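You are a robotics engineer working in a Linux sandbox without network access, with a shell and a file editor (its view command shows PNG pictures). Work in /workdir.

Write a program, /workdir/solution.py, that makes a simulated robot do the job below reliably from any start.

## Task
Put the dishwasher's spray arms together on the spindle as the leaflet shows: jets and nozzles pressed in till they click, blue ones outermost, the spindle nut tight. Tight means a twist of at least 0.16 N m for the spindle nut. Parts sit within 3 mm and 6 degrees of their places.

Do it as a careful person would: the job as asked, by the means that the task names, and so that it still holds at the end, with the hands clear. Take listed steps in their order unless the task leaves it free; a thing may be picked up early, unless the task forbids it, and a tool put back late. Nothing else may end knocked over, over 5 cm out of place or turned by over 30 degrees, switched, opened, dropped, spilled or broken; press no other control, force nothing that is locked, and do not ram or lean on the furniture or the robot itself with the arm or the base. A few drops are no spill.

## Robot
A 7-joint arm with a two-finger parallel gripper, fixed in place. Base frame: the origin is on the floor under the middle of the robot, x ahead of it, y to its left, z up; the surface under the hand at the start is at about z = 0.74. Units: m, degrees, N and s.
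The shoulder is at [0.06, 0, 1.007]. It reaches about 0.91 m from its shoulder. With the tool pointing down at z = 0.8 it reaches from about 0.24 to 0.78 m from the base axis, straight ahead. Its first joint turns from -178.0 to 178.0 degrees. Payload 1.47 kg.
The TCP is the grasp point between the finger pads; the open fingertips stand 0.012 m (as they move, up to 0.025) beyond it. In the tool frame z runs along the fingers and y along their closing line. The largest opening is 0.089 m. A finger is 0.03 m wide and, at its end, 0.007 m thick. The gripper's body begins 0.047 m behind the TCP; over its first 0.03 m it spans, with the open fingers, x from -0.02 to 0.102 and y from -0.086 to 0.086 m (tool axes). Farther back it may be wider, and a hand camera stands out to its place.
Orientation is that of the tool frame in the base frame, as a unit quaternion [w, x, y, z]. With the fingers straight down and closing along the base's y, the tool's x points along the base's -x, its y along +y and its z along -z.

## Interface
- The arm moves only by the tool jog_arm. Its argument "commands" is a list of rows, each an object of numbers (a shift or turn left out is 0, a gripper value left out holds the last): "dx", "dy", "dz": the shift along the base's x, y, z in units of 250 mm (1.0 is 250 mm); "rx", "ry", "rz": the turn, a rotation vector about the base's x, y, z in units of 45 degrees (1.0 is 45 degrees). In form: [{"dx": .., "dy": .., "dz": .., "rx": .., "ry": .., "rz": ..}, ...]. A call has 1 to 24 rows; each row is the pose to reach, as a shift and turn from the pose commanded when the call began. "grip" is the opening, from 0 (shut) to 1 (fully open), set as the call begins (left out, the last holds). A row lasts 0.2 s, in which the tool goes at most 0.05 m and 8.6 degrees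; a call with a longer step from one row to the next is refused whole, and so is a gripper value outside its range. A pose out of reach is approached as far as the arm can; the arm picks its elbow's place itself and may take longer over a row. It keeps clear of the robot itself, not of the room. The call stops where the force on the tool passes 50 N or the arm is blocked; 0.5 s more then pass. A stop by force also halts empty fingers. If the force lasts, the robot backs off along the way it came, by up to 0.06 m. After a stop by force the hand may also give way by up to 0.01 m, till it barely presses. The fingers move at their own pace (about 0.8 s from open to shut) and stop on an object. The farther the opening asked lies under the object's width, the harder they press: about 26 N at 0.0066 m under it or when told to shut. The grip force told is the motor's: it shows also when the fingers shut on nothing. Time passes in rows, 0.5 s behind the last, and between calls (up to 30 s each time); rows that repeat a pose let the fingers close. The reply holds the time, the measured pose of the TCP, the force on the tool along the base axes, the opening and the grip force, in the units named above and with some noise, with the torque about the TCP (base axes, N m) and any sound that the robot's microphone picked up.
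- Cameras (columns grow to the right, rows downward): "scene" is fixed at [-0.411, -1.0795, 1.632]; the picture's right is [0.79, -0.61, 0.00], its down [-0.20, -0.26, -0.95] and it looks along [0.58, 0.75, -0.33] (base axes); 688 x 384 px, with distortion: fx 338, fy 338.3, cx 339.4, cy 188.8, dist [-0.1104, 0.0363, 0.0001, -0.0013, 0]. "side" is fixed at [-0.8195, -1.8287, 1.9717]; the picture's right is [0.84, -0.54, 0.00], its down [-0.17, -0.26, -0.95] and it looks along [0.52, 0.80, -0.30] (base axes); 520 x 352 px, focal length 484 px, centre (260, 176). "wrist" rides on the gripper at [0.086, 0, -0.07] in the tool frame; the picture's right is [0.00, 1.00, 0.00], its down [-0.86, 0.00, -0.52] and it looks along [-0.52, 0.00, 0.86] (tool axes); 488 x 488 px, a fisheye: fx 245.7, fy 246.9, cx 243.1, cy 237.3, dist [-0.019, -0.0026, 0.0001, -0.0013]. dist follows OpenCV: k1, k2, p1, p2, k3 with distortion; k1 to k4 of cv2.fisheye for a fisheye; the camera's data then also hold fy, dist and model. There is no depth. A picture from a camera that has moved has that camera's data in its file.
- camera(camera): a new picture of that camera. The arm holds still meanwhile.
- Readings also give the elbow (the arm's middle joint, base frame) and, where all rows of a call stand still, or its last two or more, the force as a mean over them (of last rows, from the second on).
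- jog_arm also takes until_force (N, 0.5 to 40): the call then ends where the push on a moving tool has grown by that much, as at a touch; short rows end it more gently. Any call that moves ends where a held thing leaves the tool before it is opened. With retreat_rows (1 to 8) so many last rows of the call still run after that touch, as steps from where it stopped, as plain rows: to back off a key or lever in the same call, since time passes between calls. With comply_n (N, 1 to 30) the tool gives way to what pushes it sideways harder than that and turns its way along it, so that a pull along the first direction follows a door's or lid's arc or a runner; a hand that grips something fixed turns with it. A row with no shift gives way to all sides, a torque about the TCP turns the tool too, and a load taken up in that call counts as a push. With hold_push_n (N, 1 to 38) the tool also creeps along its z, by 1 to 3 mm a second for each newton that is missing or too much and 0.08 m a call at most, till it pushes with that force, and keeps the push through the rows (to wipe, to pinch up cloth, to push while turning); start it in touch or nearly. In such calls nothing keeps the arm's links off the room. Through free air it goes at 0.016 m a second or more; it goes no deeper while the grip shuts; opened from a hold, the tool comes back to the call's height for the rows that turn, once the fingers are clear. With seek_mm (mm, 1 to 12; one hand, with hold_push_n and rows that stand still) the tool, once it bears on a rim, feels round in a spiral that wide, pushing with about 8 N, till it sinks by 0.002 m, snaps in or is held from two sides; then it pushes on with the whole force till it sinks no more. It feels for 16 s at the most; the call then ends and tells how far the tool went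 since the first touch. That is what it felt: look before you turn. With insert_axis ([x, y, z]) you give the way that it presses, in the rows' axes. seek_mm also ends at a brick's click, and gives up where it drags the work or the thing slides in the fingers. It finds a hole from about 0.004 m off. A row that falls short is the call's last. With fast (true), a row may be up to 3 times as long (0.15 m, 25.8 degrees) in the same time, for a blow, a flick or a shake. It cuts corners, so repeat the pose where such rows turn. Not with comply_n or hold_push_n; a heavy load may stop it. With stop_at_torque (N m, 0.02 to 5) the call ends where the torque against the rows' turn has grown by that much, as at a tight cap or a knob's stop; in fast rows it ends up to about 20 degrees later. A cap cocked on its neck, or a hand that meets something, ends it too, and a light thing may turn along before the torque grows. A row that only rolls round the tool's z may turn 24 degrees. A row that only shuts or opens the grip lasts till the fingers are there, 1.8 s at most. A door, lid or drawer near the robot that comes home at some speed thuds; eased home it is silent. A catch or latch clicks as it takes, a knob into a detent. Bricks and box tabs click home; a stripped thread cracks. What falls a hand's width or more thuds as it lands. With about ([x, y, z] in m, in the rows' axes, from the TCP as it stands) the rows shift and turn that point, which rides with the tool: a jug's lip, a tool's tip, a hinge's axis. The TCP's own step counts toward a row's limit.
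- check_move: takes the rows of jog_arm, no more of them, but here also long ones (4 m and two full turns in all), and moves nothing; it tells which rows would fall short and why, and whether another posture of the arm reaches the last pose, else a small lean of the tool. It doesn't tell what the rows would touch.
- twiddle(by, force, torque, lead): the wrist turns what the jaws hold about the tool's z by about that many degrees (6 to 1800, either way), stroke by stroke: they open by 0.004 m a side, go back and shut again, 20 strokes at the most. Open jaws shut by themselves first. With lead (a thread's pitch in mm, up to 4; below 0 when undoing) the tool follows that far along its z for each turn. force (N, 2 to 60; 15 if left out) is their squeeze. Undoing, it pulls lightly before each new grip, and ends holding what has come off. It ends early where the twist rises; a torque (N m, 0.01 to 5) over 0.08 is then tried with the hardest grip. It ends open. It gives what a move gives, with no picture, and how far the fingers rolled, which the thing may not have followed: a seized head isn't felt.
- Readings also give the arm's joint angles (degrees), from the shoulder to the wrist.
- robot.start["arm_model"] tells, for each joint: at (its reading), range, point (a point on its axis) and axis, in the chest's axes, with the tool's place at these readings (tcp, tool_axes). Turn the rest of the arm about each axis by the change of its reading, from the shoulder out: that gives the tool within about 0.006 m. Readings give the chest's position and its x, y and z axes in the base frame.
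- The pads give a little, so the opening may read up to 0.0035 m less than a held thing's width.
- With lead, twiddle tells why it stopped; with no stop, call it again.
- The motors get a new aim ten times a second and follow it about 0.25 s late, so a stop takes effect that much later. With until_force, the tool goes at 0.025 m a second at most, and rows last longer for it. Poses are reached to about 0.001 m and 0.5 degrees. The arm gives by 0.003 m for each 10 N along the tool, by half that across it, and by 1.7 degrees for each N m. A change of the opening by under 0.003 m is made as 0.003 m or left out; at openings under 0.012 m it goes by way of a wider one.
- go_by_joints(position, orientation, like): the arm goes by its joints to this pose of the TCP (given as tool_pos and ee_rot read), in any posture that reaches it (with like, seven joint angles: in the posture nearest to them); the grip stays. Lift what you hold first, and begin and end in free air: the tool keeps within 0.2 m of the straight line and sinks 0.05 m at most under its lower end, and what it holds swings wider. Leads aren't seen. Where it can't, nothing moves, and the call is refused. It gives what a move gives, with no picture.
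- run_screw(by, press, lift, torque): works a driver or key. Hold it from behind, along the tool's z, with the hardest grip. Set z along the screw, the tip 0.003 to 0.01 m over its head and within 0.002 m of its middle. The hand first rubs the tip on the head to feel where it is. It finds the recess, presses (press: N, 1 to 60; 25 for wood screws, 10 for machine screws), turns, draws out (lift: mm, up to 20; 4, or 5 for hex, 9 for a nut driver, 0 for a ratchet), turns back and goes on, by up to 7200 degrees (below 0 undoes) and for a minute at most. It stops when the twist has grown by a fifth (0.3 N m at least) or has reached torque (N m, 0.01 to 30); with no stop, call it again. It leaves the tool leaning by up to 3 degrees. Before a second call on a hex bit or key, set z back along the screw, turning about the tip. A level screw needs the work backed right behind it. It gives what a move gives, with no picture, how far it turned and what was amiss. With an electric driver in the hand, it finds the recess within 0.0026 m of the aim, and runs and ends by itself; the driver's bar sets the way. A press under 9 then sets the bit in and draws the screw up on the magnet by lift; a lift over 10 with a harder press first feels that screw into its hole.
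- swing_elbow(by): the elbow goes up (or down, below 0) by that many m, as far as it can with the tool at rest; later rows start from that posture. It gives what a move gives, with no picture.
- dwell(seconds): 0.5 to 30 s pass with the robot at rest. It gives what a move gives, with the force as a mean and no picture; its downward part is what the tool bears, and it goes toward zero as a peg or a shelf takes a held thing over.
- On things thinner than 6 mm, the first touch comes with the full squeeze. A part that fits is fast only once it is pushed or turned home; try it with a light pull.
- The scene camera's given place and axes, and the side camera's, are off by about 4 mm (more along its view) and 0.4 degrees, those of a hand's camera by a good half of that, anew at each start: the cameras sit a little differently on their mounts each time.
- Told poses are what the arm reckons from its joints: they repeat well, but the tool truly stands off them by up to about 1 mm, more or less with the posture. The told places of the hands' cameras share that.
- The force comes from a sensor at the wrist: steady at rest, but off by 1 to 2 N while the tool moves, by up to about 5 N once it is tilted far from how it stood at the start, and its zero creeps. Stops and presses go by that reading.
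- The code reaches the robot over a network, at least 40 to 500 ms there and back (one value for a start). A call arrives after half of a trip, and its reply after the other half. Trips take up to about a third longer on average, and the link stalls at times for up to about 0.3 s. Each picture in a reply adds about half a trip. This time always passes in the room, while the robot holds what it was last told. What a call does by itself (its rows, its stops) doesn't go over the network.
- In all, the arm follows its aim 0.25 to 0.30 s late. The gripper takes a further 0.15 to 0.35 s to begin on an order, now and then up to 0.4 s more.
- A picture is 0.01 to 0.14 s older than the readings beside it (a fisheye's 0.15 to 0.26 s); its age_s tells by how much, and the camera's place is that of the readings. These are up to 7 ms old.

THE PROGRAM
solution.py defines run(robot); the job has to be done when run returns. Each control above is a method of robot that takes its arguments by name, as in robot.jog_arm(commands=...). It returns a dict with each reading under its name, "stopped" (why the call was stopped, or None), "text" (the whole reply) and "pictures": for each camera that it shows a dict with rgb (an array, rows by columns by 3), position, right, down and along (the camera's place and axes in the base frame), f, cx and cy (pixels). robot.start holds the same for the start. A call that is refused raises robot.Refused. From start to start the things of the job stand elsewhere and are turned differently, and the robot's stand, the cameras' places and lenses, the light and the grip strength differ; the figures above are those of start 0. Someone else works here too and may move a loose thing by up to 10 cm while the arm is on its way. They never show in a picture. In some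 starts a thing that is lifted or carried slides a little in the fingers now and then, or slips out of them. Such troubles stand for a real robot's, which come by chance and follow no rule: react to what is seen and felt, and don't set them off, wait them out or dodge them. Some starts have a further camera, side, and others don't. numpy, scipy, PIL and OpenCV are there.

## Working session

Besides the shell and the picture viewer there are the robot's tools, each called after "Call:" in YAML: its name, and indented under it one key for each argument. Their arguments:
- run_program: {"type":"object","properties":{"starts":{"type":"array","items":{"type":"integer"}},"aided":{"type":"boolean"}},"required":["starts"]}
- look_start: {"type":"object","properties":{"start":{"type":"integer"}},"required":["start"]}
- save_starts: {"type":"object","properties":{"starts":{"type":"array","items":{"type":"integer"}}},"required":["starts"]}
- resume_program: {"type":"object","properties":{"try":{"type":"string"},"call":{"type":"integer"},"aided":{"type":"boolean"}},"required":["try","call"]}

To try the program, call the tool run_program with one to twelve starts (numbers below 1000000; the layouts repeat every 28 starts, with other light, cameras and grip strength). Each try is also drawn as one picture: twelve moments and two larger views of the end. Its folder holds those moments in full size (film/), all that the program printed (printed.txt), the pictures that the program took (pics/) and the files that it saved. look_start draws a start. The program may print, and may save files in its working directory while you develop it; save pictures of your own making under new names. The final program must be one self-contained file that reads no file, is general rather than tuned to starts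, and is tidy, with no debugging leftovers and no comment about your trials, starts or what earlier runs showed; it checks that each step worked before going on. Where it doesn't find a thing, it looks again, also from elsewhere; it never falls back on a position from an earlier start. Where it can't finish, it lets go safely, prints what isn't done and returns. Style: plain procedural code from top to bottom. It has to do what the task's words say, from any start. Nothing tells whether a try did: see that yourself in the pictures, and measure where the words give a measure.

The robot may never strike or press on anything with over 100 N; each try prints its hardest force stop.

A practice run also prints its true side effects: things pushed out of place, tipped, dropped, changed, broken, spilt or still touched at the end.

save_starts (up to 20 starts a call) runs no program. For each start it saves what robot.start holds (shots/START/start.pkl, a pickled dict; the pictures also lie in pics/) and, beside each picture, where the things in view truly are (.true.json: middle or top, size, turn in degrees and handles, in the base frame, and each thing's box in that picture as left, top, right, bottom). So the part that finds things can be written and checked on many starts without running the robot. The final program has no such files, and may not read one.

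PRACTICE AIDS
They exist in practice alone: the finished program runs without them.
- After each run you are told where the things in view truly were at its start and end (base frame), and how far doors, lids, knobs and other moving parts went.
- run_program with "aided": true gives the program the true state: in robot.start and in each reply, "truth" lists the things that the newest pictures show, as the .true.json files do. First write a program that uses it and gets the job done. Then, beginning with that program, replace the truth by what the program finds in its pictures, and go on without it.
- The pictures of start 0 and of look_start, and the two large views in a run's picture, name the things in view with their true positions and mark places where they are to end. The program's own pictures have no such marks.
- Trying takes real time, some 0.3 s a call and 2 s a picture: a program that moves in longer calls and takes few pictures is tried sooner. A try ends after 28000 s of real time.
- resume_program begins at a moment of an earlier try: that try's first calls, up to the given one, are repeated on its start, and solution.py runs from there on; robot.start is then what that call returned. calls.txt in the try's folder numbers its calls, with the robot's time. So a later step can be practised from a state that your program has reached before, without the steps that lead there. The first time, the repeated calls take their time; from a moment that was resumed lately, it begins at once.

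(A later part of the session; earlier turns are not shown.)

View /workdir/tmp/a.png

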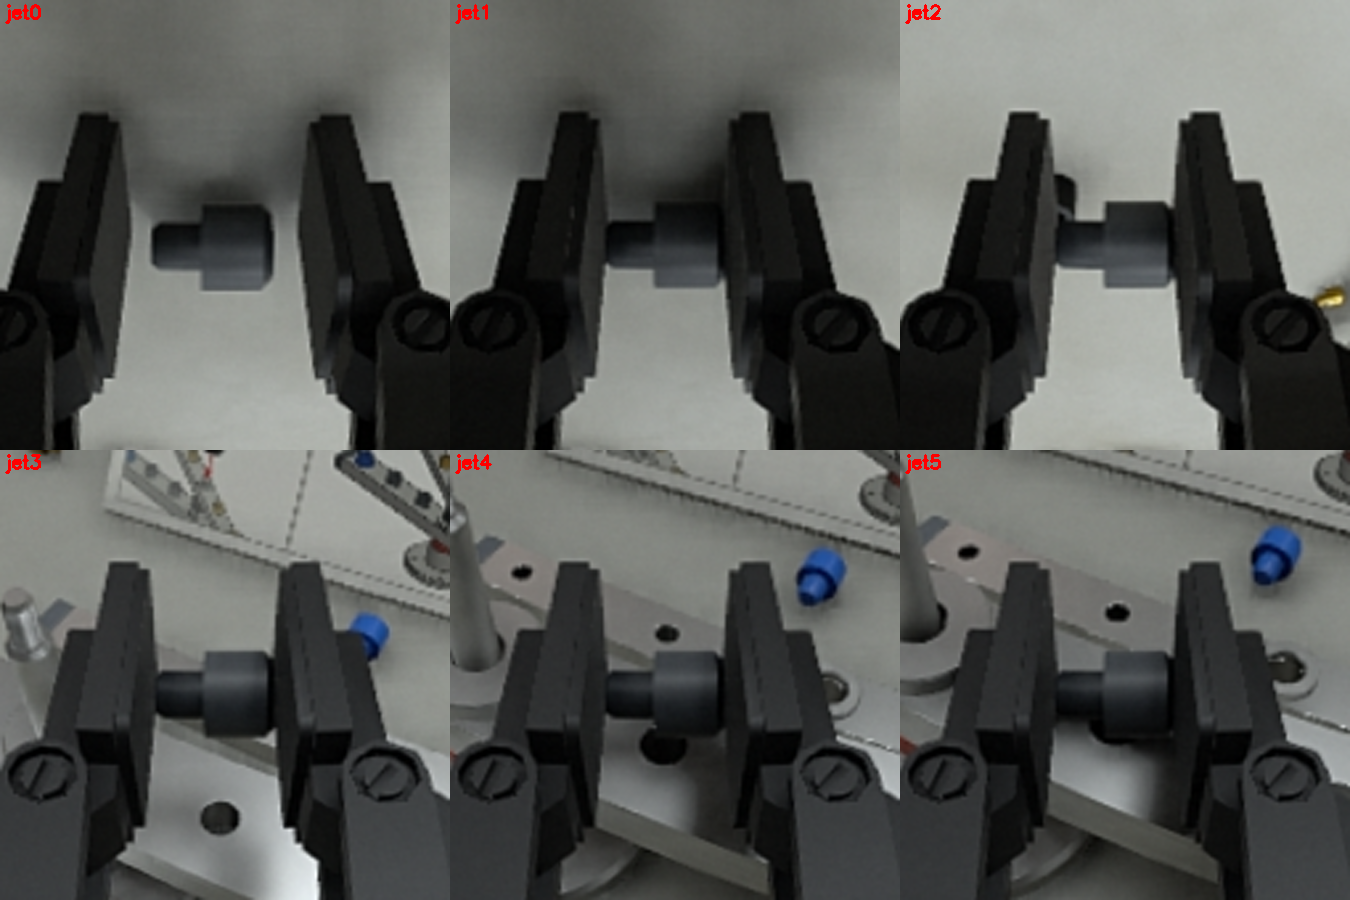

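```bash
cd /workdir && ls -la && cat kin.py mot.py exp.py p.py vis0.py
```

```text
total 72
drwxr-xr-x  7 agent agent  4096 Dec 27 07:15 .
drwxr-xr-x 22 root  root   4096 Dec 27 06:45 ..
-rw-r--r--  1 agent agent  1231 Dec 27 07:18 exp.py
-rw-r--r--  1 agent agent  2220 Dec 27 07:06 kin.py
-rw-r--r--  1 agent agent  1801 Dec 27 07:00 lib0.py
-rw-r--r--  1 agent agent  5557 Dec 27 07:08 mot.py
-rw-r--r--  1 agent agent  1236 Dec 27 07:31 p.py
drwxr-xr-x  2 agent agent  4096 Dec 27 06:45 pics
drwxr-xr-x 12 agent agent  4096 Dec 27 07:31 runs
drwxr-xr-x 30 agent agent  4096 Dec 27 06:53 shots
-rw-r--r--  1 agent agent 10244 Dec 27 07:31 solution.py
drwxr-xr-x  3 agent agent  4096 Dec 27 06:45 start0
-rw-r--r--  1 agent agent  2951 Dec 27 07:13 t_cal.py
drwxr-xr-x  2 agent agent  4096 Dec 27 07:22 tmp
-rw-r--r--  1 agent agent  1246 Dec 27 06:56 vis0.py
import numpy as np
from scipy.spatial.transform import Rotation as Rot
SHOULDER=np.array([0.06,0,1.007])
UPPER=np.array([0.0525,0,0.293]); FORE=np.array([-0.0775,0,0.3425]); HAND=np.array([-0.076,0,0.2468])
LOW=np.array([-175,-116,-175,-3,-175,-95,-175.]); HIGH=np.array([175,118,175,181,175,178,175.])
def rot(axis,deg):
    a=np.radians(np.asarray(deg,float)); c,s=np.cos(a),np.sin(a); i,j=[(1,2),(2,0),(0,1)][axis]
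    R=np.zeros(a.shape+(3,3)); R[...,axis,axis]=1; R[...,i,i]=c;R[...,j,j]=c;R[...,j,i]=s;R[...,i,j]=-s
    return R
def unit(v): return v/np.maximum(np.linalg.norm(v,axis=-1,keepdims=True),1e-12)
def forward(q):
    q=np.asarray(q,float)
    R3=rot(2,q[...,0])@rot(1,q[...,1])@rot(2,q[...,2]); e=SHOULDER+R3@UPPER
    R4=R3@rot(1,q[...,3]); w=e+R4@FORE
    R6=R4@rot(2,q[...,4])@rot(1,q[...,5]); p=w+R6@HAND
    return p,R6@rot(2,q[...,6]+180),e,w,R4,R6
def postures(p,R,step=4):
    q7=np.arange(-172,173,step,dtype=float)
    R6=R@rot(2,-q7-180); d=p-R6@HAND-SHOULDER; L=np.linalg.norm(d,axis=1)
    a,b=np.linalg.norm(UPPER),np.linalg.norm(FORE)
    c=(L**2-a*a-b*b)/(2*a*b); ok=np.abs(c)<1
    q4=np.degrees(np.arccos(np.clip(c,-1,1))+np.arctan2(UPPER[0],UPPER[2])-np.arctan2(FORE[0],FORE[2]))
    w=unit(UPPER+rot(1,q4)@FORE); n=unit(d)
    ey=np.array([0,1.,0]); B=np.stack([w,np.cross(ey,w),np.broadcast_to(ey,w.shape)],-1)
    f=np.einsum('nij,ni->nj',B,rot(1,q4)[:,:,2])
    y6=R6[:,:,1]; along=np.sum(y6*n,1); u=unit(y6-along[:,None]*n); v=np.cross(n,u)
    k=-f[:,0]*along/(f[:,1]*np.sqrt(np.maximum(1-along**2,1e-12))+1e-15); ok&=np.abs(k)<1
    out=[]
    for sg in (1,-1):
        m=k[:,None]*u+sg*np.sqrt(np.maximum(1-k*k,0))[:,None]*v
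        R3=np.stack([n,m,np.cross(n,m)],-1)@B.transpose(0,2,1)
        W=(R3@rot(1,q4)).transpose(0,2,1)@R6
        q5=np.degrees(np.arctan2(-W[:,0,1],W[:,1,1])); q6=np.degrees(np.arctan2(-W[:,2,0],W[:,2,2]))
        for s2 in (1,-1):
            q1=np.degrees(np.arctan2(s2*R3[:,1,2],s2*R3[:,0,2])); q2=s2*np.degrees(np.arccos(np.clip(R3[:,2,2],-1,1)))
            q3=np.degrees(np.arctan2(s2*R3[:,2,1],-s2*R3[:,2,0]))
            out.append(np.stack([q1,q2,q3,q4,q5,q6,q7],1)[ok])
    q=np.concatenate(out)
    return q[np.all((q>LOW)&(q<HIGH),1)]
import pickle, time, cv2
TABLE=0.74; UP=np.array([0,0,1.]); FULL=0.0888
W={'solids':{}, 'load':np.zeros((0,4))}
class Trouble(Exception): pass
def tool(yaw,pitch=0.,roll=0.):
    return rot(2,yaw)@rot(0,roll)@rot(1,180-pitch)@rot(2,180)
def turn_of(R): return Rot.from_matrix(R).as_rotvec(degrees=True)
def pose():
    r=W['now']; w,x,y,z=r['ee_rot']
    return np.array(r['tool_pos']),Rot.from_quat([x,y,z,w]).as_matrix()
def joints(): return np.array(W['now']['joint angles'])
def tip_of(width): return np.sqrt(0.055**2-(width/2-0.009)**2)-0.030
def box(centre,half,R=np.eye(3),round_=0.): return (np.array(centre,float),R,np.array(half,float),round_)
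def post(xy,radius,top,foot=TABLE): return box([xy[0],xy[1],(top+foot)/2],[0,0,(top-foot)/2],round_=radius)
def hand_balls(width):
    t,h=tip_of(width),width/2; b=[]
    for s in (1,-1):
        b+=[(x,s*(h+.0035),t-z,.0037) for x in np.linspace(-.012,.012,5) for z in np.arange(.003,.04,.006)]
        b+=[(x,s*(h+y),t-z,r) for x in (-.008,0,.008) for y,z,r in ((.005,.024,.006),(.007,.034,.007),(.011,.046,.009),(.025,.061,.011))]
        b+=[(0,s*(h+.027),t-.075,.015)]
    b+=[(0,y,-.066,.022) for y in (-.04,-.02,0,.02,.04)]+[(0,y,-.093,.032) for y in (-.025,0,.025)]
    b+=[(0,0,-.125,.042),(0,0,-.16,.046),(0,0,-.2,.046),(0,0,-.245,.05),(.09,0,-.078,.022),(.06,0,-.105,.018)]
    return np.array(b)
def gaps(points,radii,skip=()):
    least=np.full(points.shape[:-2],1.)
    for name,(c,R,half,rd) in W['solids'].items():
        if name in skip: continue
        d=np.abs((points-c)@R)-half
        flat=np.hypot(np.maximum(d[...,0],0),np.maximum(d[...,1],0))+np.minimum(d[...,:2].max(-1),0)-rd
        g=np.hypot(np.maximum(flat,0),np.maximum(d[...,2],0))+np.minimum(np.maximum(flat,d[...,2]),0)
        least=np.minimum(least,(g-radii).min(-1))
    return least
def hand_gap(p,R,width,skip=(),load=False):
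    b=hand_balls(width)
    if load: b=np.vstack([b,W['load']])
    return gaps(p[...,None,:]+b[:,:3]@np.swapaxes(R,-1,-2),b[:,3],skip)
def arm_gap(q):
    p,R,e,w,R4,R6=forward(q); f=R4[...,2]; y=R6[...,1]
    pts=np.stack([w,w+.05*y,w-.05*y,w-.07*f,w-.14*f,w-.21*f,(w-.21*f+e)/2,e],-2)
    return gaps(pts,np.array([.05,.045,.045,.055,.055,.055,.06,.07]))
def strain(q):
    room=np.minimum(q-LOW,HIGH-q); e=forward(q)[2]
    return (np.sum((np.maximum(45-room,0)/20)**2,-1)+(np.maximum(30-np.abs(q[...,5]),0)/12)**2+(np.maximum(48-q[...,3],0)/10)**2
        +(q[...,2]/70)**2+(q[...,0]/120)**2+np.maximum(1.12-e[...,2],0)*10+(q[...,5]<0)*1.5+(np.maximum(0.04-arm_gap(q),0)/0.01)**2)
def best_posture(p,R,near=None,pull=1/150):
    q=postures(p,R,2)
    if not len(q): return None,np.inf
    s=strain(q); c=s if near is None else s+np.linalg.norm(q-near,axis=1)*pull
    return q[c.argmin()],s[c.argmin()]
def call(name,**kw):
    W['now']=r=getattr(W['robot'],name)(**kw); return r
def by_joints(q):
    p,R=forward(q)[:2]; x,y,z,w=Rot.from_matrix(R).as_quat()
    r=call('go_by_joints',position=p.tolist(),orientation=[float(v) for v in (w,x,y,z)],like=q.tolist())
    print('  gbj',np.round(q),'->',np.round(joints()-q,1),np.round((pose()[0]-p)*1e3,1),r['stopped'],r['time_s'])
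    return r
def sweep_gap(a,b):
    q=np.linspace(a,b,int(np.abs(b-a).max()/3)+3); p,R=forward(q)[:2]
    return min(hand_gap(p,R,W['now']['width'],load=True).min(),arm_gap(q).min())
def row(d,rv): return dict(zip(('dx','dy','dz','rx','ry','rz'),[float(v) for v in np.r_[d*4,rv/45]]))
def line(p,R=None,step=0.04,hold=1,**kw):
    p=np.array(p,float)
    if R is None: R=pose()[1]
    while True:
        p0,R0=pose(); d=p-p0; rv=turn_of(R@R0.T)
        n=int(max(1,np.ceil(np.linalg.norm(d)/step),np.ceil(np.linalg.norm(rv)/8))); m=min(n,24-hold)
        rows=[row(d*i/n,rv*i/n) for i in range(1,m+1)]
        r=call('jog_arm',commands=rows+rows[-1:]*hold,**kw)
        if r['stopped'] or 'until_force' in kw: return r
        if np.linalg.norm(pose()[0]-p0-d*m/n)>0.004: raise Trouble('fell short '+r['text'])
        if m==n: return r
def goto(p,R,q=None):
    p=np.array(p,float)
    if q is None: q,s=best_posture(p,R,joints())
    if q is None: raise Trouble('no posture')
    if sweep_gap(joints(),q)>0.015: return by_joints(q)
    p0,R0=pose()
    for z in (0.93,0.98,1.04):
        a=best_posture(np.r_[p0[:2],max(z,p0[2])],R0,joints(),1/10)[0]; b=best_posture(np.r_[p[:2],max(z,p[2])],R,q,1/10)[0]
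        if a is not None and b is not None and sweep_gap(a,b)>0.02:
            if z>p0[2]: line(np.r_[p0[:2],z])
            by_joints(b); return line(p,R)
    raise Trouble('no way')
def pic(name,cam='wrist'):
    r=W['robot'].camera(camera=cam); r['pose']=W['now']; pickle.dump(r,open(f'{name}.pkl','wb')); return r
def aim(at,dist,yaw,pitch=31.15,roll=0):
    R=tool(yaw,pitch,roll); return np.array(at)-R@(np.array([0.0857,0,-0.0695])+dist*np.array([-0.517,0,0.856])),R
def setup(robot,sp,leaf=0.81):
    W['robot']=robot; W['now']=robot.start
    S=W['solids']; S['table']=box([0.65,0,0.64],[0.42,1.5,0.1])
    S['foot']=post(sp,0.046,0.748); S['boss']=post(sp,0.02,0.774); S['shaft']=post(sp,0.006,0.867)
    S['rack']=box([sp[0],sp[1]+0.27,0.748],[0.13,0.045,0.008])
    R=rot(1,30.); S['leaf']=box(np.array([leaf,sp[1]-0.1,0.74])+R@[0.05,0,0.152],[0.05,0.24,0.156],R)
    for t in robot.start.get('truth',[]):
        if 'arm' in t['name'] and 'leaf' not in t['name']: S[t['name']]=box(t['centre'],np.array(t['size'])/2,rot(2,t['yaw']))
        elif 'leaf' not in t['name']: S[t['name']+str(t['centre'])]=post(t['centre'],max(t['size'][:2])/2+0.003*(t['tilt']>45),t['foot_top_z'][1])
def tr(name,r=None):
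    return [t for t in (r or W['robot'].start)['truth'] if t['name']==name]
def say(tag,r=None):
    r=r or W['now']; extra=[l for l in r['text'].split('\n') if not l.startswith(('time_s','tool_pos','ee_rot','wrist_f','moment','width','grip_f','joint','elbow','chest'))]
    print(tag,r['time_s'],r['tool_pos'],'F',r['wrist_force'],'M',r['moment'],'w',r['width'],r['grip_force'],r['stopped'],extra)
def corner(width,R):
    return np.array([-0.015*np.sign(R[2,0]),0,tip_of(width)])
def grip(w): return call('jog_arm',commands=[row(np.zeros(3),np.zeros(3))],grip=float(np.clip(w/FULL,0,1)))
def show(r,*names):
    for t in r['truth']:
        if any(n in t['name'] for n in names): print('     T',t['name'],t['centre'],t['yaw'],t['tilt'],t['foot_top_z'])
_log=open('log.txt','w')
def print(*a):
    _log.write(' '.join(str(x) for x in a)+'\n'); _log.flush()
def say(tag,r=None):
    r=r or W['now']; extra=[l[:150] for l in r['text'].split('\n') if not l.startswith(('time_s','tool_pos','ee_rot','wrist_f','moment','width','grip_f','joint','elbow','chest','stopped'))]
    print(tag,r['time_s'],r['tool_pos'],'F',r['wrist_force'],'M',r['moment'],'w',r['width'],r['grip_force'],(r['stopped'] or '')[:40],extra)
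def run(robot):
    np.set_printoptions(suppress=True,linewidth=150,precision=4)
    sp=np.array([0.65,-0.205]); setup(robot,sp,0.80)
    W['solids']['wide']=box([0.65,-0.205,0.796],[0.019,0.18,0.011])
    line(pose()[0]+[0,0,0.08])
    s=rot(2,47)[:,0]; R=tool(47+180,-5)
    base=np.array([0.664,0.171,0.749])+0.002*s
    b=np.array([-0.016,0,tip_of(0.018)]); p=base-0.0015*s-R@b; p[2]=0.741-(R@corner(0.018,R))[2]
    goto(p+[0,0,0.05],R); line(p,R); line(p,R); r=pic('jet0'); show(r,'grey')
    grip(0); say('shut'); pic('jet1')
    held=pose()[1].T@(base-pose()[0]); print('held',held)
    line(p+[0,0,0.16],R); show(pic('jet2'),'grey')
    hole=np.array([0.651,-0.305,0.805]); R=tool(25,85); p=hole-R@held
    q,sc=best_posture(p,R); print(q,sc,hand_gap(p,R,0.018))
    goto(p+[0,0,0.05],R); say('hover'); show(pic('jet3'),'grey','wide')
    line(p+[0,0,0.014],R); line(p+[0,0,0.014],R); say('over'); print(joints()); show(pic('jet4'),'grey','wide')
    for i in range(7):
        r=line(p+[0,0,0.008-i*0.004],R,step=0.001,hold=3); say('push'); print(pose()[0]+pose()[1]@held); show(pic(f'push{i}'),'grey','wide')
        if r['wrist_force'][2]>25: break
    grip(0.03); line(pose()[0]+[0,0,0.04]); show(pic('end'),'grey','wide')
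import numpy as np, cv2, pickle
def project(c,P):
    P=np.asarray(P,float); d=P-c['position']
    x=d@c['right'];y=d@c['down'];z=d@c['along']
    r=np.hypot(x,y)+1e-12; t=np.arctan2(r,z); k=c['dist']
    td=t*(1+k[0]*t**2+k[1]*t**4+k[2]*t**6+k[3]*t**8)
    return np.stack([c['cx']+c['f']*td*x/r,c['cy']+c['fy']*td*y/r],-1)
def ray(c,uv):
    uv=np.asarray(uv,float); x=(uv[...,0]-c['cx'])/c['f'];y=(uv[...,1]-c['cy'])/c['fy']; td=np.hypot(x,y)+1e-12;t=td.copy();k=c['dist']
    for _ in range(8): t=td/(1+k[0]*t**2+k[1]*t**4+k[2]*t**6+k[3]*t**8)
    s=np.sin(t)/td
    return (x*s)[...,None]*c['right']+(y*s)[...,None]*c['down']+np.cos(t)[...,None]*c['along']
def onz(c,uv,z):
    d=ray(c,uv); return c['position']+d*((z-c['position'][2])/d[...,2])[...,None]
def plane(c,o,a,b,w,h):
    u,v=np.meshgrid(np.arange(w),np.arange(h)); P=np.array(o)+u[...,None]*np.array(a)+v[...,None]*np.array(b)
    m=project(c,P).astype(np.float32); return cv2.remap(c['rgb'],m[...,0],m[...,1],cv2.INTER_CUBIC)
def tri(cs,uvs):
    A=np.zeros((3,3));b=np.zeros(3)
    for c,uv in zip(cs,uvs):
        d=ray(c,uv);M=np.eye(3)-np.outer(d,d);A+=M;b+=M@c['position']
    return np.linalg.solve(A,b)
def load(f): return pickle.load(open(f,'rb'))['pictures']['wrist']
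```

```bash
cd /workdir && cat t_cal.py; cat tmp/v.py; ls runs; ls runs/012_start0; cat runs/012_start0/log.txt | tail -30; head -60 tmp/all.txt
```

```text
from vis0 import *
from kin import *
from lib0 import q2R
from scipy.optimize import least_squares
from scipy import ndimage as ni
np.set_printoptions(precision=2,suppress=True,linewidth=150)
def sample(img,uv):
    s=uv.shape[:-1]; m=uv.reshape(-1,2); 
    return np.stack([ni.map_coordinates(img[...,k],[m[:,1],m[:,0]],order=3,mode='nearest') for k in range(img.shape[2])],-1).reshape(s+(-1,))
def edges(c,P,T,reach):
    uv=project(c,P); t=unit(project(c,P+T*1e-4)-uv); n=np.stack([t[:,1],-t[:,0]],1)
    s=np.arange(-reach-.5,reach+.51,.25); v=sample(c['rgb'].astype(float),uv[:,None]+s[:,None]*n[:,None])
    g=np.linalg.norm(v[:,4:]-v[:,:-4],axis=2); k=g[:,1:-1].argmax(1)+1; i=np.arange(len(k))
    a,b,d=g[i,k-1],g[i,k],g[i,k+1]; o=s[2:-2][k]+.25*np.clip((a-d)/(2*(a-2*b+d)-1e-9),-.5,.5)
    return uv+o[:,None]*n,n,b
rs=[pickle.load(open(f'runs/007_start0/g{i}.pkl','rb')) for i in range(9)]
cs=[r['pictures']['wrist'] for r in rs]
obs=[]
for i,c in enumerate(cs):
    im=plane(c,[0.5,0,0.754],[0.0005,0,0],[0,0.0005,0],600,240).astype(float)
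    y=(im[...,0]-im[...,2]>70)&(im[...,0]>130); h=ni.binary_fill_holes(y)&~y; lab,n=ni.label(h)
    for k in range(1,n+1):
        m=lab==k
        if 200<m.sum()<600 and im[m].mean()<110:
            v,u=ni.center_of_mass(m); p=np.array([0.5+u*.0005,v*.0005,0.754]); r=0.0055
            a=np.linspace(0,2*np.pi,32,endpoint=False); D=np.stack([np.cos(a),np.sin(a),0*a],1); T=np.stack([-np.sin(a),np.cos(a),0*a],1)
            for it in range(3):
                uv,nn,g=edges(c,p+r*D,T,2)
                x=least_squares(lambda x:np.sum((project(c,np.r_[x[:2],.754]+x[2]*D)-uv)*nn,1),np.r_[p[:2],r],loss='soft_l1',f_scale=.2,x_scale=.001).x; p[:2]=x[:2];r=x[2]
            obs.append((i,int(round((p[0]-0.65)/.05))+2,int(p[1]>0.06),project(c,p),r,p.copy()))
print(len(obs),np.median([o[4] for o in obs]))
for i in range(9): print(i,np.array([o[5][:2]*1e3-[550+50*o[1],35+50*o[2]] for o in obs if o[0]==i]).mean(0),sum(o[0]==i for o in obs))
CR=np.array([[0,1,0],[-0.856,0,-0.517],[-0.517,0,0.856]]);CR[1:]/=np.hypot(.856,.517)
def cam(i,x,mode):
    c=dict(cs[i]); 
    if mode==0: p=c['position']; M=np.array([c['right'],c['down'],c['along']])
    else:
        s=rs[i]['pose']; R=q2R(s['ee_rot']); p=s['tool_pos']+R@[0.0857,0,-0.0695]; M=CR@R.T
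    c['position']=p+(x[:3]*1e-3)@CR.T@M; c['right'],c['down'],c['along']=Rot.from_rotvec(x[3:6],degrees=True).as_matrix()@M
    return c
def res(x,mode):
    C=[cam(i,x,mode) for i in range(9)]
    return np.concatenate([project(C[o[0]],x[6:9]*1e-3+rot(2,x[9])@[(o[1]-2)*x[10]*1e-3,(o[2]-.5)*x[11]*1e-3,0])-o[3] for o in obs])
for mode in (0,1):
    s=least_squares(res,[0,0,0,0,0,0,650,60,754,0,50,50],args=(mode,)); print(s.x,s.fun.std())
    f=s.fun.reshape(-1,2); print(np.array([np.r_[f[[o[0]==i for o in obs]].mean(0),f[[o[0]==i for o in obs]].std(0)] for i in range(9)]).T)
    print(np.sqrt(np.diag(np.linalg.inv(s.jac.T@s.jac)))*s.fun.std())
import sys,glob; sys.path.insert(0,'/workdir')
from vis0 import *
# usage: v.py run crop(x0,y0,size) scale cols names...
run=sorted(glob.glob(f'/workdir/runs/{sys.argv[1]}*'))[-1]; x,y,s=map(int,sys.argv[2].split(',')); out=int(sys.argv[3]); cols=int(sys.argv[4]); ims=[]
for n in sys.argv[5:]:
    im=load(f'{run}/{n}.pkl')['rgb'] if not n.isdigit() else cv2.imread(f'{run}/pics/{int(n):03d}_wrist.png')[:,:,::-1]
    im=cv2.resize(im[y:y+s,x:x+s,::-1],(out,out),interpolation=cv2.INTER_CUBIC); cv2.putText(im,n,(5,18),0,0.6,(0,0,255),2); ims.append(im)
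while len(ims)%cols: ims.append(ims[0]*0)
cv2.imwrite('/workdir/tmp/a.png',np.vstack([np.hstack(ims[r:r+cols]) for r in range(0,len(ims),cols)]))
002_start1
004_start0
005_start0
006_start0
007_start0
008_start0
009_start0
010_start0
011_start0
012_start0
calls.txt
film
film.png
log.txt
printed.txt
solution.py
  gbj [ 29.  36. -18.  96.  18.  47. 136.] -> [ 0.3 -0.  -0.4  0.2  0.5 -0.2 -0.4] [-0.1  0.5 -0. ] None 82.0
0 [0.4001, -0.0615, 1.0811] [0.0, 0.0, 1.0, 0.0] [-94.4, -56.8, 48.7, 119.2, 40.1, 102.4, 127.8] ['scene', 'wrist', 'side'] 245.7
     bearing ring [0.459, -0.454, 0.745] [0.036, 0.036, 0.01] 16.0 0
     blue drive jet [0.664, -0.11, 0.749] [0.018, 0.018, 0.024] -27.0 90
     brass rinse nozzle [0.578, -0.003, 0.747] [0.015, 0.015, 0.023] 42.0 90
     brass rinse nozzle [0.591, 0.185, 0.747] [0.015, 0.015, 0.023] -63.0 90
     brass rinse nozzle [0.623, -0.298, 0.747] [0.015, 0.015, 0.023] -172.0 90
     grey wash jet [0.445, 0.002, 0.749] [0.018, 0.018, 0.024] 37.0 90
     grey wash jet [0.583, -0.058, 0.749] [0.018, 0.018, 0.024] -177.0 90
     grey wash jet [0.664, 0.171, 0.749] [0.018, 0.018, 0.024] 47.0 90
     grey wash jet [0.819, 0.11, 0.749] [0.018, 0.018, 0.024] 9.0 90
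     narrow rinse arm [0.717, -0.284, 0.749] [0.31, 0.026, 0.018] -93.0 0
     spacer sleeve [0.407, -0.228, 0.752] [0.024, 0.024, 0.024] 156.0 0
     spindle nut [0.631, -0.366, 0.749] [0.032, 0.032, 0.018] 73.0 0
     wide wash arm [0.519, -0.226, 0.752] [0.36, 0.038, 0.024] -89.0 0
1 [0.4374, -0.0002, 1.0667] [0.001, 0.001, 1.0, -0.001] [78.8, -45.2, -53.7, 117.8, -35.0, 92.4, -146.7] ['scene', 'wrist', 'side'] 245.7
     bearing ring [0.615, -0.239, 0.745] [0.036, 0.036, 0.01] 102.0 0
     blue drive jet [0.474, -0.127, 0.749] [0.018, 0.018, 0.024] -88.0 90
     brass rinse nozzle [0.426, 0.074, 0.747] [0.015, 0.015, 0.023] -83.0 90
     brass rinse nozzle [0.503, 0.078, 0.747] [0.015, 0.015, 0.023] -175.0 90
     brass rinse nozzle [0.632, 0.032, 0.747] [0.015, 0.015, 0.023] 59.0 90
     brass rinse nozzle [0.7, 0.288, 0.747] [0.015, 0.015, 0.023] 13.0 90
     grey wash jet [0.423, -0.158, 0.749] [0.018, 0.018, 0.024] 38.0 90
     grey wash jet [0.444, 0.153, 0.749] [0.018, 0.018, 0.024] 21.0 90
     grey wash jet [0.634, -0.027, 0.749] [0.018, 0.018, 0.024] -162.0 90
     grey wash jet [0.719, -0.115, 0.749] [0.018, 0.018, 0.024] -14.0 90
     narrow rinse arm [0.744, -0.064, 0.749] [0.31, 0.026, 0.018] -91.0 0
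     spacer sleeve [0.451, -0.312, 0.752] [0.024, 0.024, 0.024] 120.0 0
     spindle nut [0.727, -0.35, 0.749] [0.032, 0.032, 0.018] 41.0 0
     wide wash arm [0.554, -0.107, 0.752] [0.36, 0.038, 0.024] -90.0 0
2 [0.4177, -0.251, 1.1018] [-0.001, -0.001, 1.0, 0.0] [-37.9, -7.7, 2.6, 103.2, 0.3, 84.5, 144.6] ['scene', 'wrist', 'side'] 245.7
     bearing ring [0.609, -0.318, 0.745] [0.036, 0.036, 0.01] 7.0 0
     blue drive jet [0.33, -0.102, 0.749] [0.018, 0.018, 0.024] 102.0 90
     blue drive jet [0.708, -0.124, 0.749] [0.018, 0.018, 0.024] 125.0 90
     brass rinse nozzle [0.615, -0.072, 0.747] [0.015, 0.015, 0.023] -145.0 90
     brass rinse nozzle [0.626, -0.123, 0.747] [0.015, 0.015, 0.023] -1.0 90
     brass rinse nozzle [0.649, -0.054, 0.747] [0.015, 0.015, 0.023] 84.0 90
     brass rinse nozzle [0.704, -0.05, 0.747] [0.015, 0.015, 0.023] -22.0 90
     grey wash jet [0.401, -0.073, 0.749] [0.018, 0.018, 0.024] -145.0 90
     grey wash jet [0.407, -0.008, 0.749] [0.018, 0.018, 0.024] 81.0 90
     grey wash jet [0.463, 0.067, 0.749] [0.018, 0.018, 0.024] 47.0 90
     grey wash jet [0.674, 0.188, 0.749] [0.018, 0.018, 0.024] -139.0 90
     narrow rinse arm [0.777, -0.149, 0.749] [0.31, 0.026, 0.018] -85.0 0
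     spacer sleeve [0.575, -0.412, 0.752] [0.024, 0.024, 0.024] 128.0 0
     spindle nut [0.752, -0.412, 0.749] [0.032, 0.032, 0.018] -150.0 0
     wide wash arm [0.525, -0.176, 0.752] [0.36, 0.038, 0.024] 93.0 0
3 [0.2661, 0.3959, 1.1556] [0.0, 0.001, 1.0, 0.001] [61.2, -3.8, 1.2, 90.1, 0.1, 93.6, -117.5] ['scene', 'wrist', 'side'] 245.7
     bearing ring [0.64, -0.033, 0.745] [0.036, 0.036, 0.01] -98.0 0
     blue drive jet [0.479, 0.003, 0.749] [0.018, 0.018, 0.024] 7.0 90
     grey wash jet [0.512, 0.117, 0.749] [0.018, 0.018, 0.024] -33.0 90
     grey wash jet [0.585, 0.299, 0.749] [0.018, 0.018, 0.024] 39.0 90
     grey wash jet [0.678, 0.277, 0.749] [0.018, 0.018, 0.024] 161.0 90
     grey wash jet [0.691, -0.032, 0.749] [0.018, 0.018, 0.024] -14.0 90
     narrow rinse arm [0.771, 0.063, 0.749] [0.31, 0.026, 0.018] 91.0 0
     spacer sleeve [0.7, -0.072, 0.752] [0.024, 0.024, 0.024] 84.0 0
     spindle nut [0.519, -0.125, 0.749] [0.032, 0.032, 0.018] 28.0 0
     wide wash arm [0.448, 0.355, 0.752] [0.36, 0.038, 0.024] 94.0 0
4 [0.3846, -0.0003, 1.0897] [0.0, 0.001, 1.0, 0.0] [75.2, -53.1, -44.1, 121.4, -34.4, 100.2, -141.8] ['scene', 'wrist', 'side'] 245.7
     bearing ring [0.795, -0.243, 0.745] [0.036, 0.036, 0.01] -60.0 0
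     blue drive jet [0.505, 0.178, 0.749] [0.018, 0.018, 0.024] 15.0 90
     blue drive jet [0.699, 0.201, 0.749] [0.018, 0.018, 0.024] -12.0 90
```

View /workdir/start0/pics/000_wrist.png

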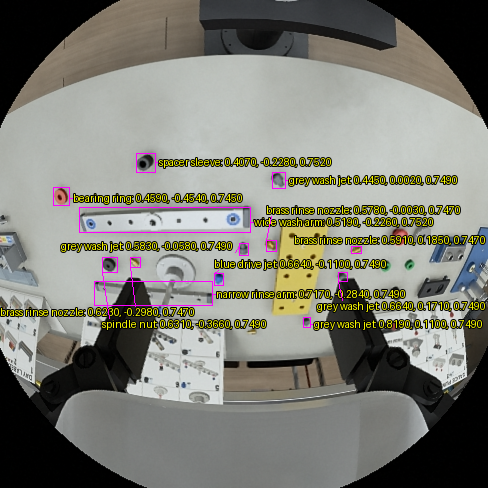

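View /workdir/runs/012_start0/film.png

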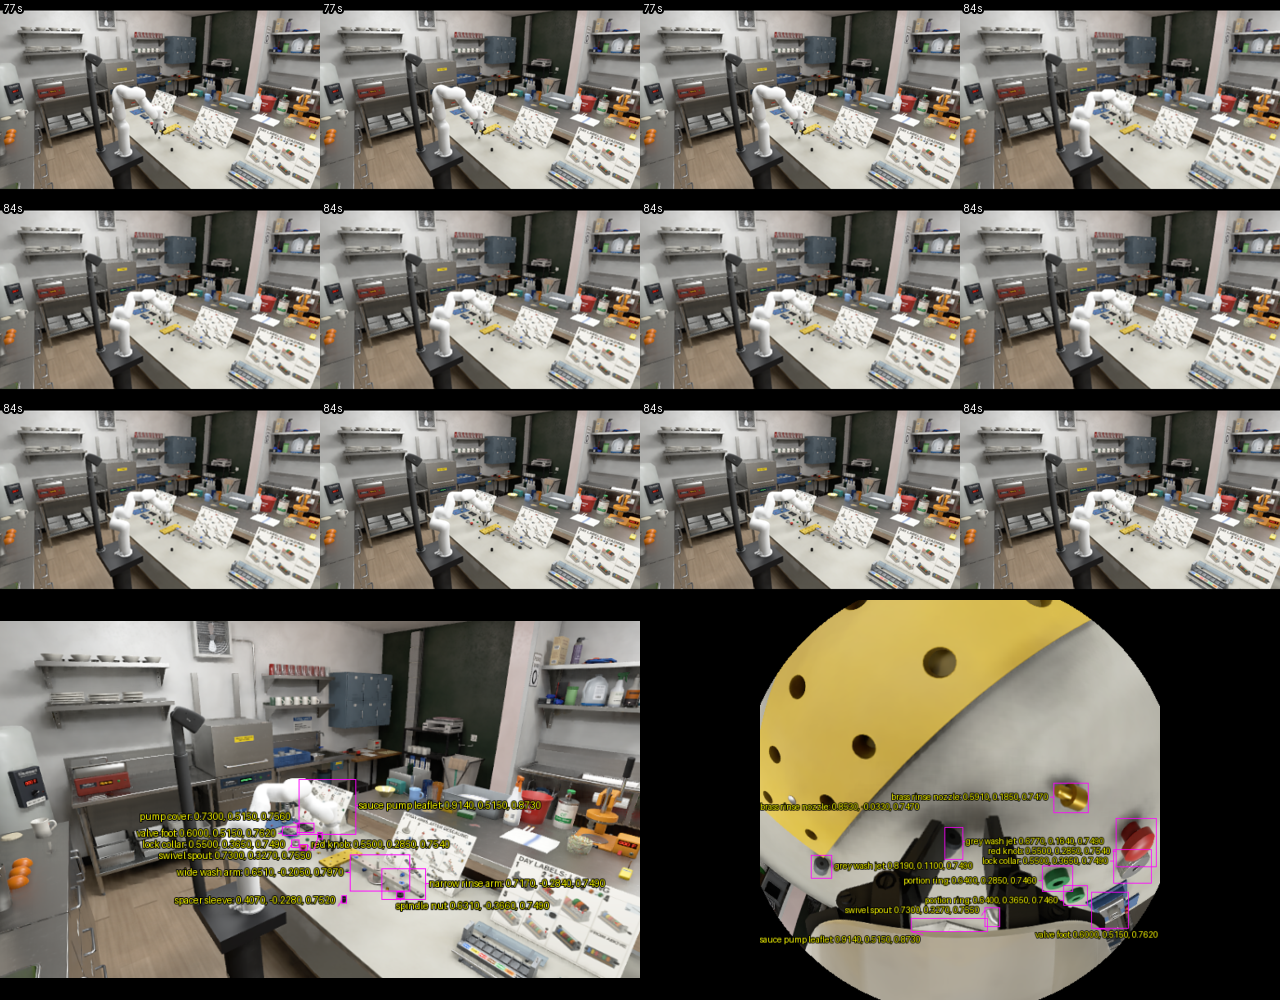

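```bash
cd /workdir && cat runs/012_start0/printed.txt | tail -20; cat runs/012_start0/calls.txt | tail -12; cat runs/011_start0/log.txt; ls runs/011_start0 runs/004_start0; cat runs/009_start0/solution.py | tail -40
```

```text
  File "solution.py", line 161, in run
    goto(p+[0,0,0.05],R); line(p,R); line(p,R); r=pic('jet0'); show(r,'grey')
                          ~~~~^^^^^
  File "solution.py", line 109, in line
    if np.linalg.norm(pose()[0]-p0-d*m/n)>0.004: raise Trouble('fell short '+r['text'])
                                                 ^^^^^^^^^^^^^^^^^^^^^^^^^^^^^^^^^^^^^^
<run_path>.Trouble: fell short time_s: 83.6
tool_pos: [0.658, 0.1568, 0.7758]
ee_rot: [0.049, -0.398, 0.916, 0.013]
wrist_force: [3.8, -0.7, 9.2]
moment: [0.03, -0.23, -0.01]
width: 0.0357
grip_force: 2.3
joint angles: [28.6, 40.1, -17.0, 96.2, 20.0, 41.2, 134.3]
elbow: [0.267, 0.0951, 1.199]
joints allow a turn about the tool's z of: [60.0, -350.0]
chest position: [-0.0003, -0.0001, 1.007]
chest axes: [[1.0, 0.0, 0.0001], [0.0, 1.0, 0.0001], [-0.0001, -0.0001, 1.0]]
32 64.3 s jog_arm
33 68.7 s jog_arm
34 71.2 s jog_arm
35 71.4 s camera
36 73.1 s jog_arm
37 74.7 s jog_arm
38 74.9 s camera
39 77.2 s go_by_joints
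40 78.5 s jog_arm
41 79.9 s jog_arm
42 82.0 s go_by_joints
43 83.6 s jog_arm
  gbj [-11.  -5.   9. 152.   8.  29. 134.] -> [ 3.8  0.1 -3.8 -0.1 -0.8 -0.1  0.5] [ 0.5 -0.1 -0.1] None 79.9
     T grey wash jet [0.583, -0.058, 0.749] -177.0 90 [0.74, 0.758]
     T grey wash jet [0.394, -0.051, 0.749] -75.0 90 [0.738, 0.76]
  gbj [   2.  -11.   -6.  158.  -11.   32. -100.] -> [ 3.8 -0.  -4.2 -0.1 -0.9  0.2  0.4] [-0.1 -0.2 -0.2] None 90.0
     T grey wash jet [0.583, -0.058, 0.749] -177.0 90 [0.74, 0.758]
     T grey wash jet [0.394, -0.051, 0.749] -75.0 90 [0.738, 0.76]
shut 94.5 [0.3894, -0.0347, 0.7673] F [-0.1, 0.2, 0.0] M [-0.02, -0.01, 0.0] w 0.0239 25.4  ['mean force: [-0.06, 0.17, 0.03]']
held [-0.0174  0.0002  0.0198]
     T grey wash jet [0.583, -0.058, 0.749] -177.0 90 [0.74, 0.758]
     T grey wash jet [0.664, 0.171, 0.749] 47.0 90 [0.74, 0.758]
     T grey wash jet [0.393, -0.05, 0.909] -75.0 90 [0.898, 0.92]
     T grey wash jet [0.819, 0.11, 0.749] 9.0 90 [0.74, 0.758]
[  -4.5402   58.7485  -46.7451  109.1351  132.4806  103.1018 -140.    ] 0.712754290738028 -0.0025262875132856053
  gbj [ -12.   36.  -38.  113.  116.   89. -138.] -> [-1.  -0.5  1.4  0.2 -0.3 -0.8 -0.7] [-0.3 -0.7 -0.7] None 101.6
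hover 103.0 [0.6351, -0.2614, 0.8746] F [-0.3, 0.9, -0.4] M [0.01, -0.04, -0.13] w 0.0239 25.2  []
     T wide wash arm [0.651, -0.205, 0.797] -90.0 0 [0.785, 0.809]
     T grey wash jet [0.583, -0.058, 0.749] -177.0 90 [0.74, 0.758]
     T grey wash jet [0.664, 0.171, 0.749] 47.0 90 [0.74, 0.758]
     T grey wash jet [0.651, -0.253, 0.858] -155.0 90 [0.847, 0.869]
     T grey wash jet [0.819, 0.11, 0.749] 9.0 90 [0.74, 0.758]
over 105.7 [0.6346, -0.2627, 0.8379] F [-0.5, 1.2, -0.4] M [0.01, -0.04, -0.19] w 0.0239 26.1  []
[ -17.1   48.2  -31.6  108.8  120.6   92.  -145.7]
     T wide wash arm [0.651, -0.205, 0.797] -90.0 0 [0.785, 0.809]
     T grey wash jet [0.583, -0.058, 0.749] -177.0 90 [0.74, 0.758]
     T grey wash jet [0.664, 0.171, 0.749] 47.0 90 [0.74, 0.758]
     T grey wash jet [0.651, -0.255, 0.821] -155.0 90 [0.81, 0.832]
     T grey wash jet [0.819, 0.11, 0.749] 9.0 90 [0.74, 0.758]
touch 109.9 [0.6354, -0.2628, 0.8268] F [-0.3, 0.5, 1.1] M [0.01, -0.06, -0.14] w 0.0239 25.8 stopped in row 16: the force on the tool []
[ 0.6519 -0.2554  0.8077]
     T wide wash arm [0.65, -0.205, 0.798] -90.0 3 [0.777, 0.819]
     T grey wash jet [0.583, -0.058, 0.749] -177.0 90 [0.74, 0.758]
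     T grey wash jet [0.664, 0.171, 0.749] 47.0 90 [0.74, 0.758]
     T grey wash jet [0.652, -0.255, 0.81] -155.0 90 [0.799, 0.82]
     T grey wash jet [0.819, 0.11, 0.749] 9.0 90 [0.74, 0.758]
runs/004_start0:
calls.txt
film
film.png
leaf0.pkl
leaf1.pkl
leaf2.pkl
leaf3.pkl
leaf4.pkl
leaf5.pkl
part0.pkl
part1.pkl
part2.pkl
part3.pkl
part4.pkl
pics
printed.txt
solution.py

runs/011_start0:
calls.txt
film
film.png
jet0.pkl
jet1.pkl
jet2.pkl
jet3.pkl
jet4.pkl
jet5.pkl
log.txt
look.pkl
pics
printed.txt
solution.py
def corner(width,R):
    return np.array([-0.015*np.sign(R[2,0]),0,tip_of(width)])
def grip(w): return call('jog_arm',commands=[row(np.zeros(3),np.zeros(3))],grip=float(np.clip(w/FULL,0,1)))
def show(r,*names):
    for t in r['truth']:
        if any(n in t['name'] for n in names): print('     T',t['name'],t['centre'],t['yaw'],t['tilt'],t['foot_top_z'])
_log=open('log.txt','w')
def print(*a):
    _log.write(' '.join(str(x) for x in a)+'\n'); _log.flush()
def say(tag,r=None):
    r=r or W['now']; extra=[l[:150] for l in r['text'].split('\n') if not l.startswith(('time_s','tool_pos','ee_rot','wrist_f','moment','width','grip_f','joint','elbow','chest','stopped'))]
    print(tag,r['time_s'],r['tool_pos'],'F',r['wrist_force'],'M',r['moment'],'w',r['width'],r['grip_force'],(r['stopped'] or '')[:40],extra)
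def run(robot):
    np.set_printoptions(suppress=True,linewidth=150,precision=4)
    sp=np.array([0.65,-0.205]); setup(robot,sp,0.80)
    for name,width,yaw,yaw2,seat in (('bearing ring',0.036,-40,-20,0.775),('wide wash arm',0.038,-89,-90,0.785)):
        t=tr(name)[0]; R=tool(yaw,30); a=np.r_[t['centre'][:2],0.741]; p=a-R@corner(width,R)
        goto(p+[0,0,0.06],R); grip(width+0.02)
        line(p,R); line(p,R); grip(0); say('shut')
        held=pose()[1].T@(np.r_[t['centre'][:2],0.74]-pose()[0])
        line(p+[0,0,0.16],R)
        for k in [k for k in W['solids'] if k.startswith(name)]: del W['solids'][k]
        R=tool(yaw2,30); p=np.r_[sp,0.875]-R@held
        goto(p+[0,0,0.02],R); line(p,R); line(p,R); say('over'); show(pic(name[:4]+'1'),name)
        for z in (0.86,0.84,0.82,seat+0.01,seat-0.003):
            r=line(np.r_[sp,z]-R@held,R,step=0.0015,until_force=6); say('z%.3f'%z); print('  bottom',pose()[0]+pose()[1]@held)
            if r['stopped']: break
        show(pic(name[:4]+'2'),name)
        grip(width+0.02); say('open'); line(pose()[0]-R[:,2]*0.06+[0,0,0.05]); say('back'); show(pic(name[:4]+'3'),name)
    W['solids']['wide']=box([0.65,-0.205,0.796],[0.019,0.18,0.011])
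    t=[t for t in tr('grey wash jet') if t['centre'][0]<0.5][0]; s=rot(2,t['yaw'])[:,0]; R=tool(t['yaw']+180,-5)
    base=np.array(t['centre'])+0.002*s
    b=np.array([-0.016,0,tip_of(0.018)]); p=base-0.0015*s-R@b; p[2]=0.741-(R@corner(0.018,R))[2]
    goto(p+[0,0,0.05],R); grip(0.034); line(p,R); line(p,R); pic('jet0'); grip(0); say('shut'); pic('jet1')
    held=pose()[1].T@(base-pose()[0]); print('held',held)
    line(p+[0,0,0.16],R); show(pic('jet2'),'grey')
    hole=np.array([0.65,-0.255,0.805]); R=tool(25,85); p=hole-R@held
    q,sc=best_posture(p,R); print(q,sc,hand_gap(p,R,0.018))
    goto(p+[0,0,0.05],R); say('hover'); show(pic('jet3'),'grey','wide')
    line(p+[0,0,0.014],R); line(p+[0,0,0.014],R); say('over'); print(joints()); show(pic('jet4'),'grey','wide')
```

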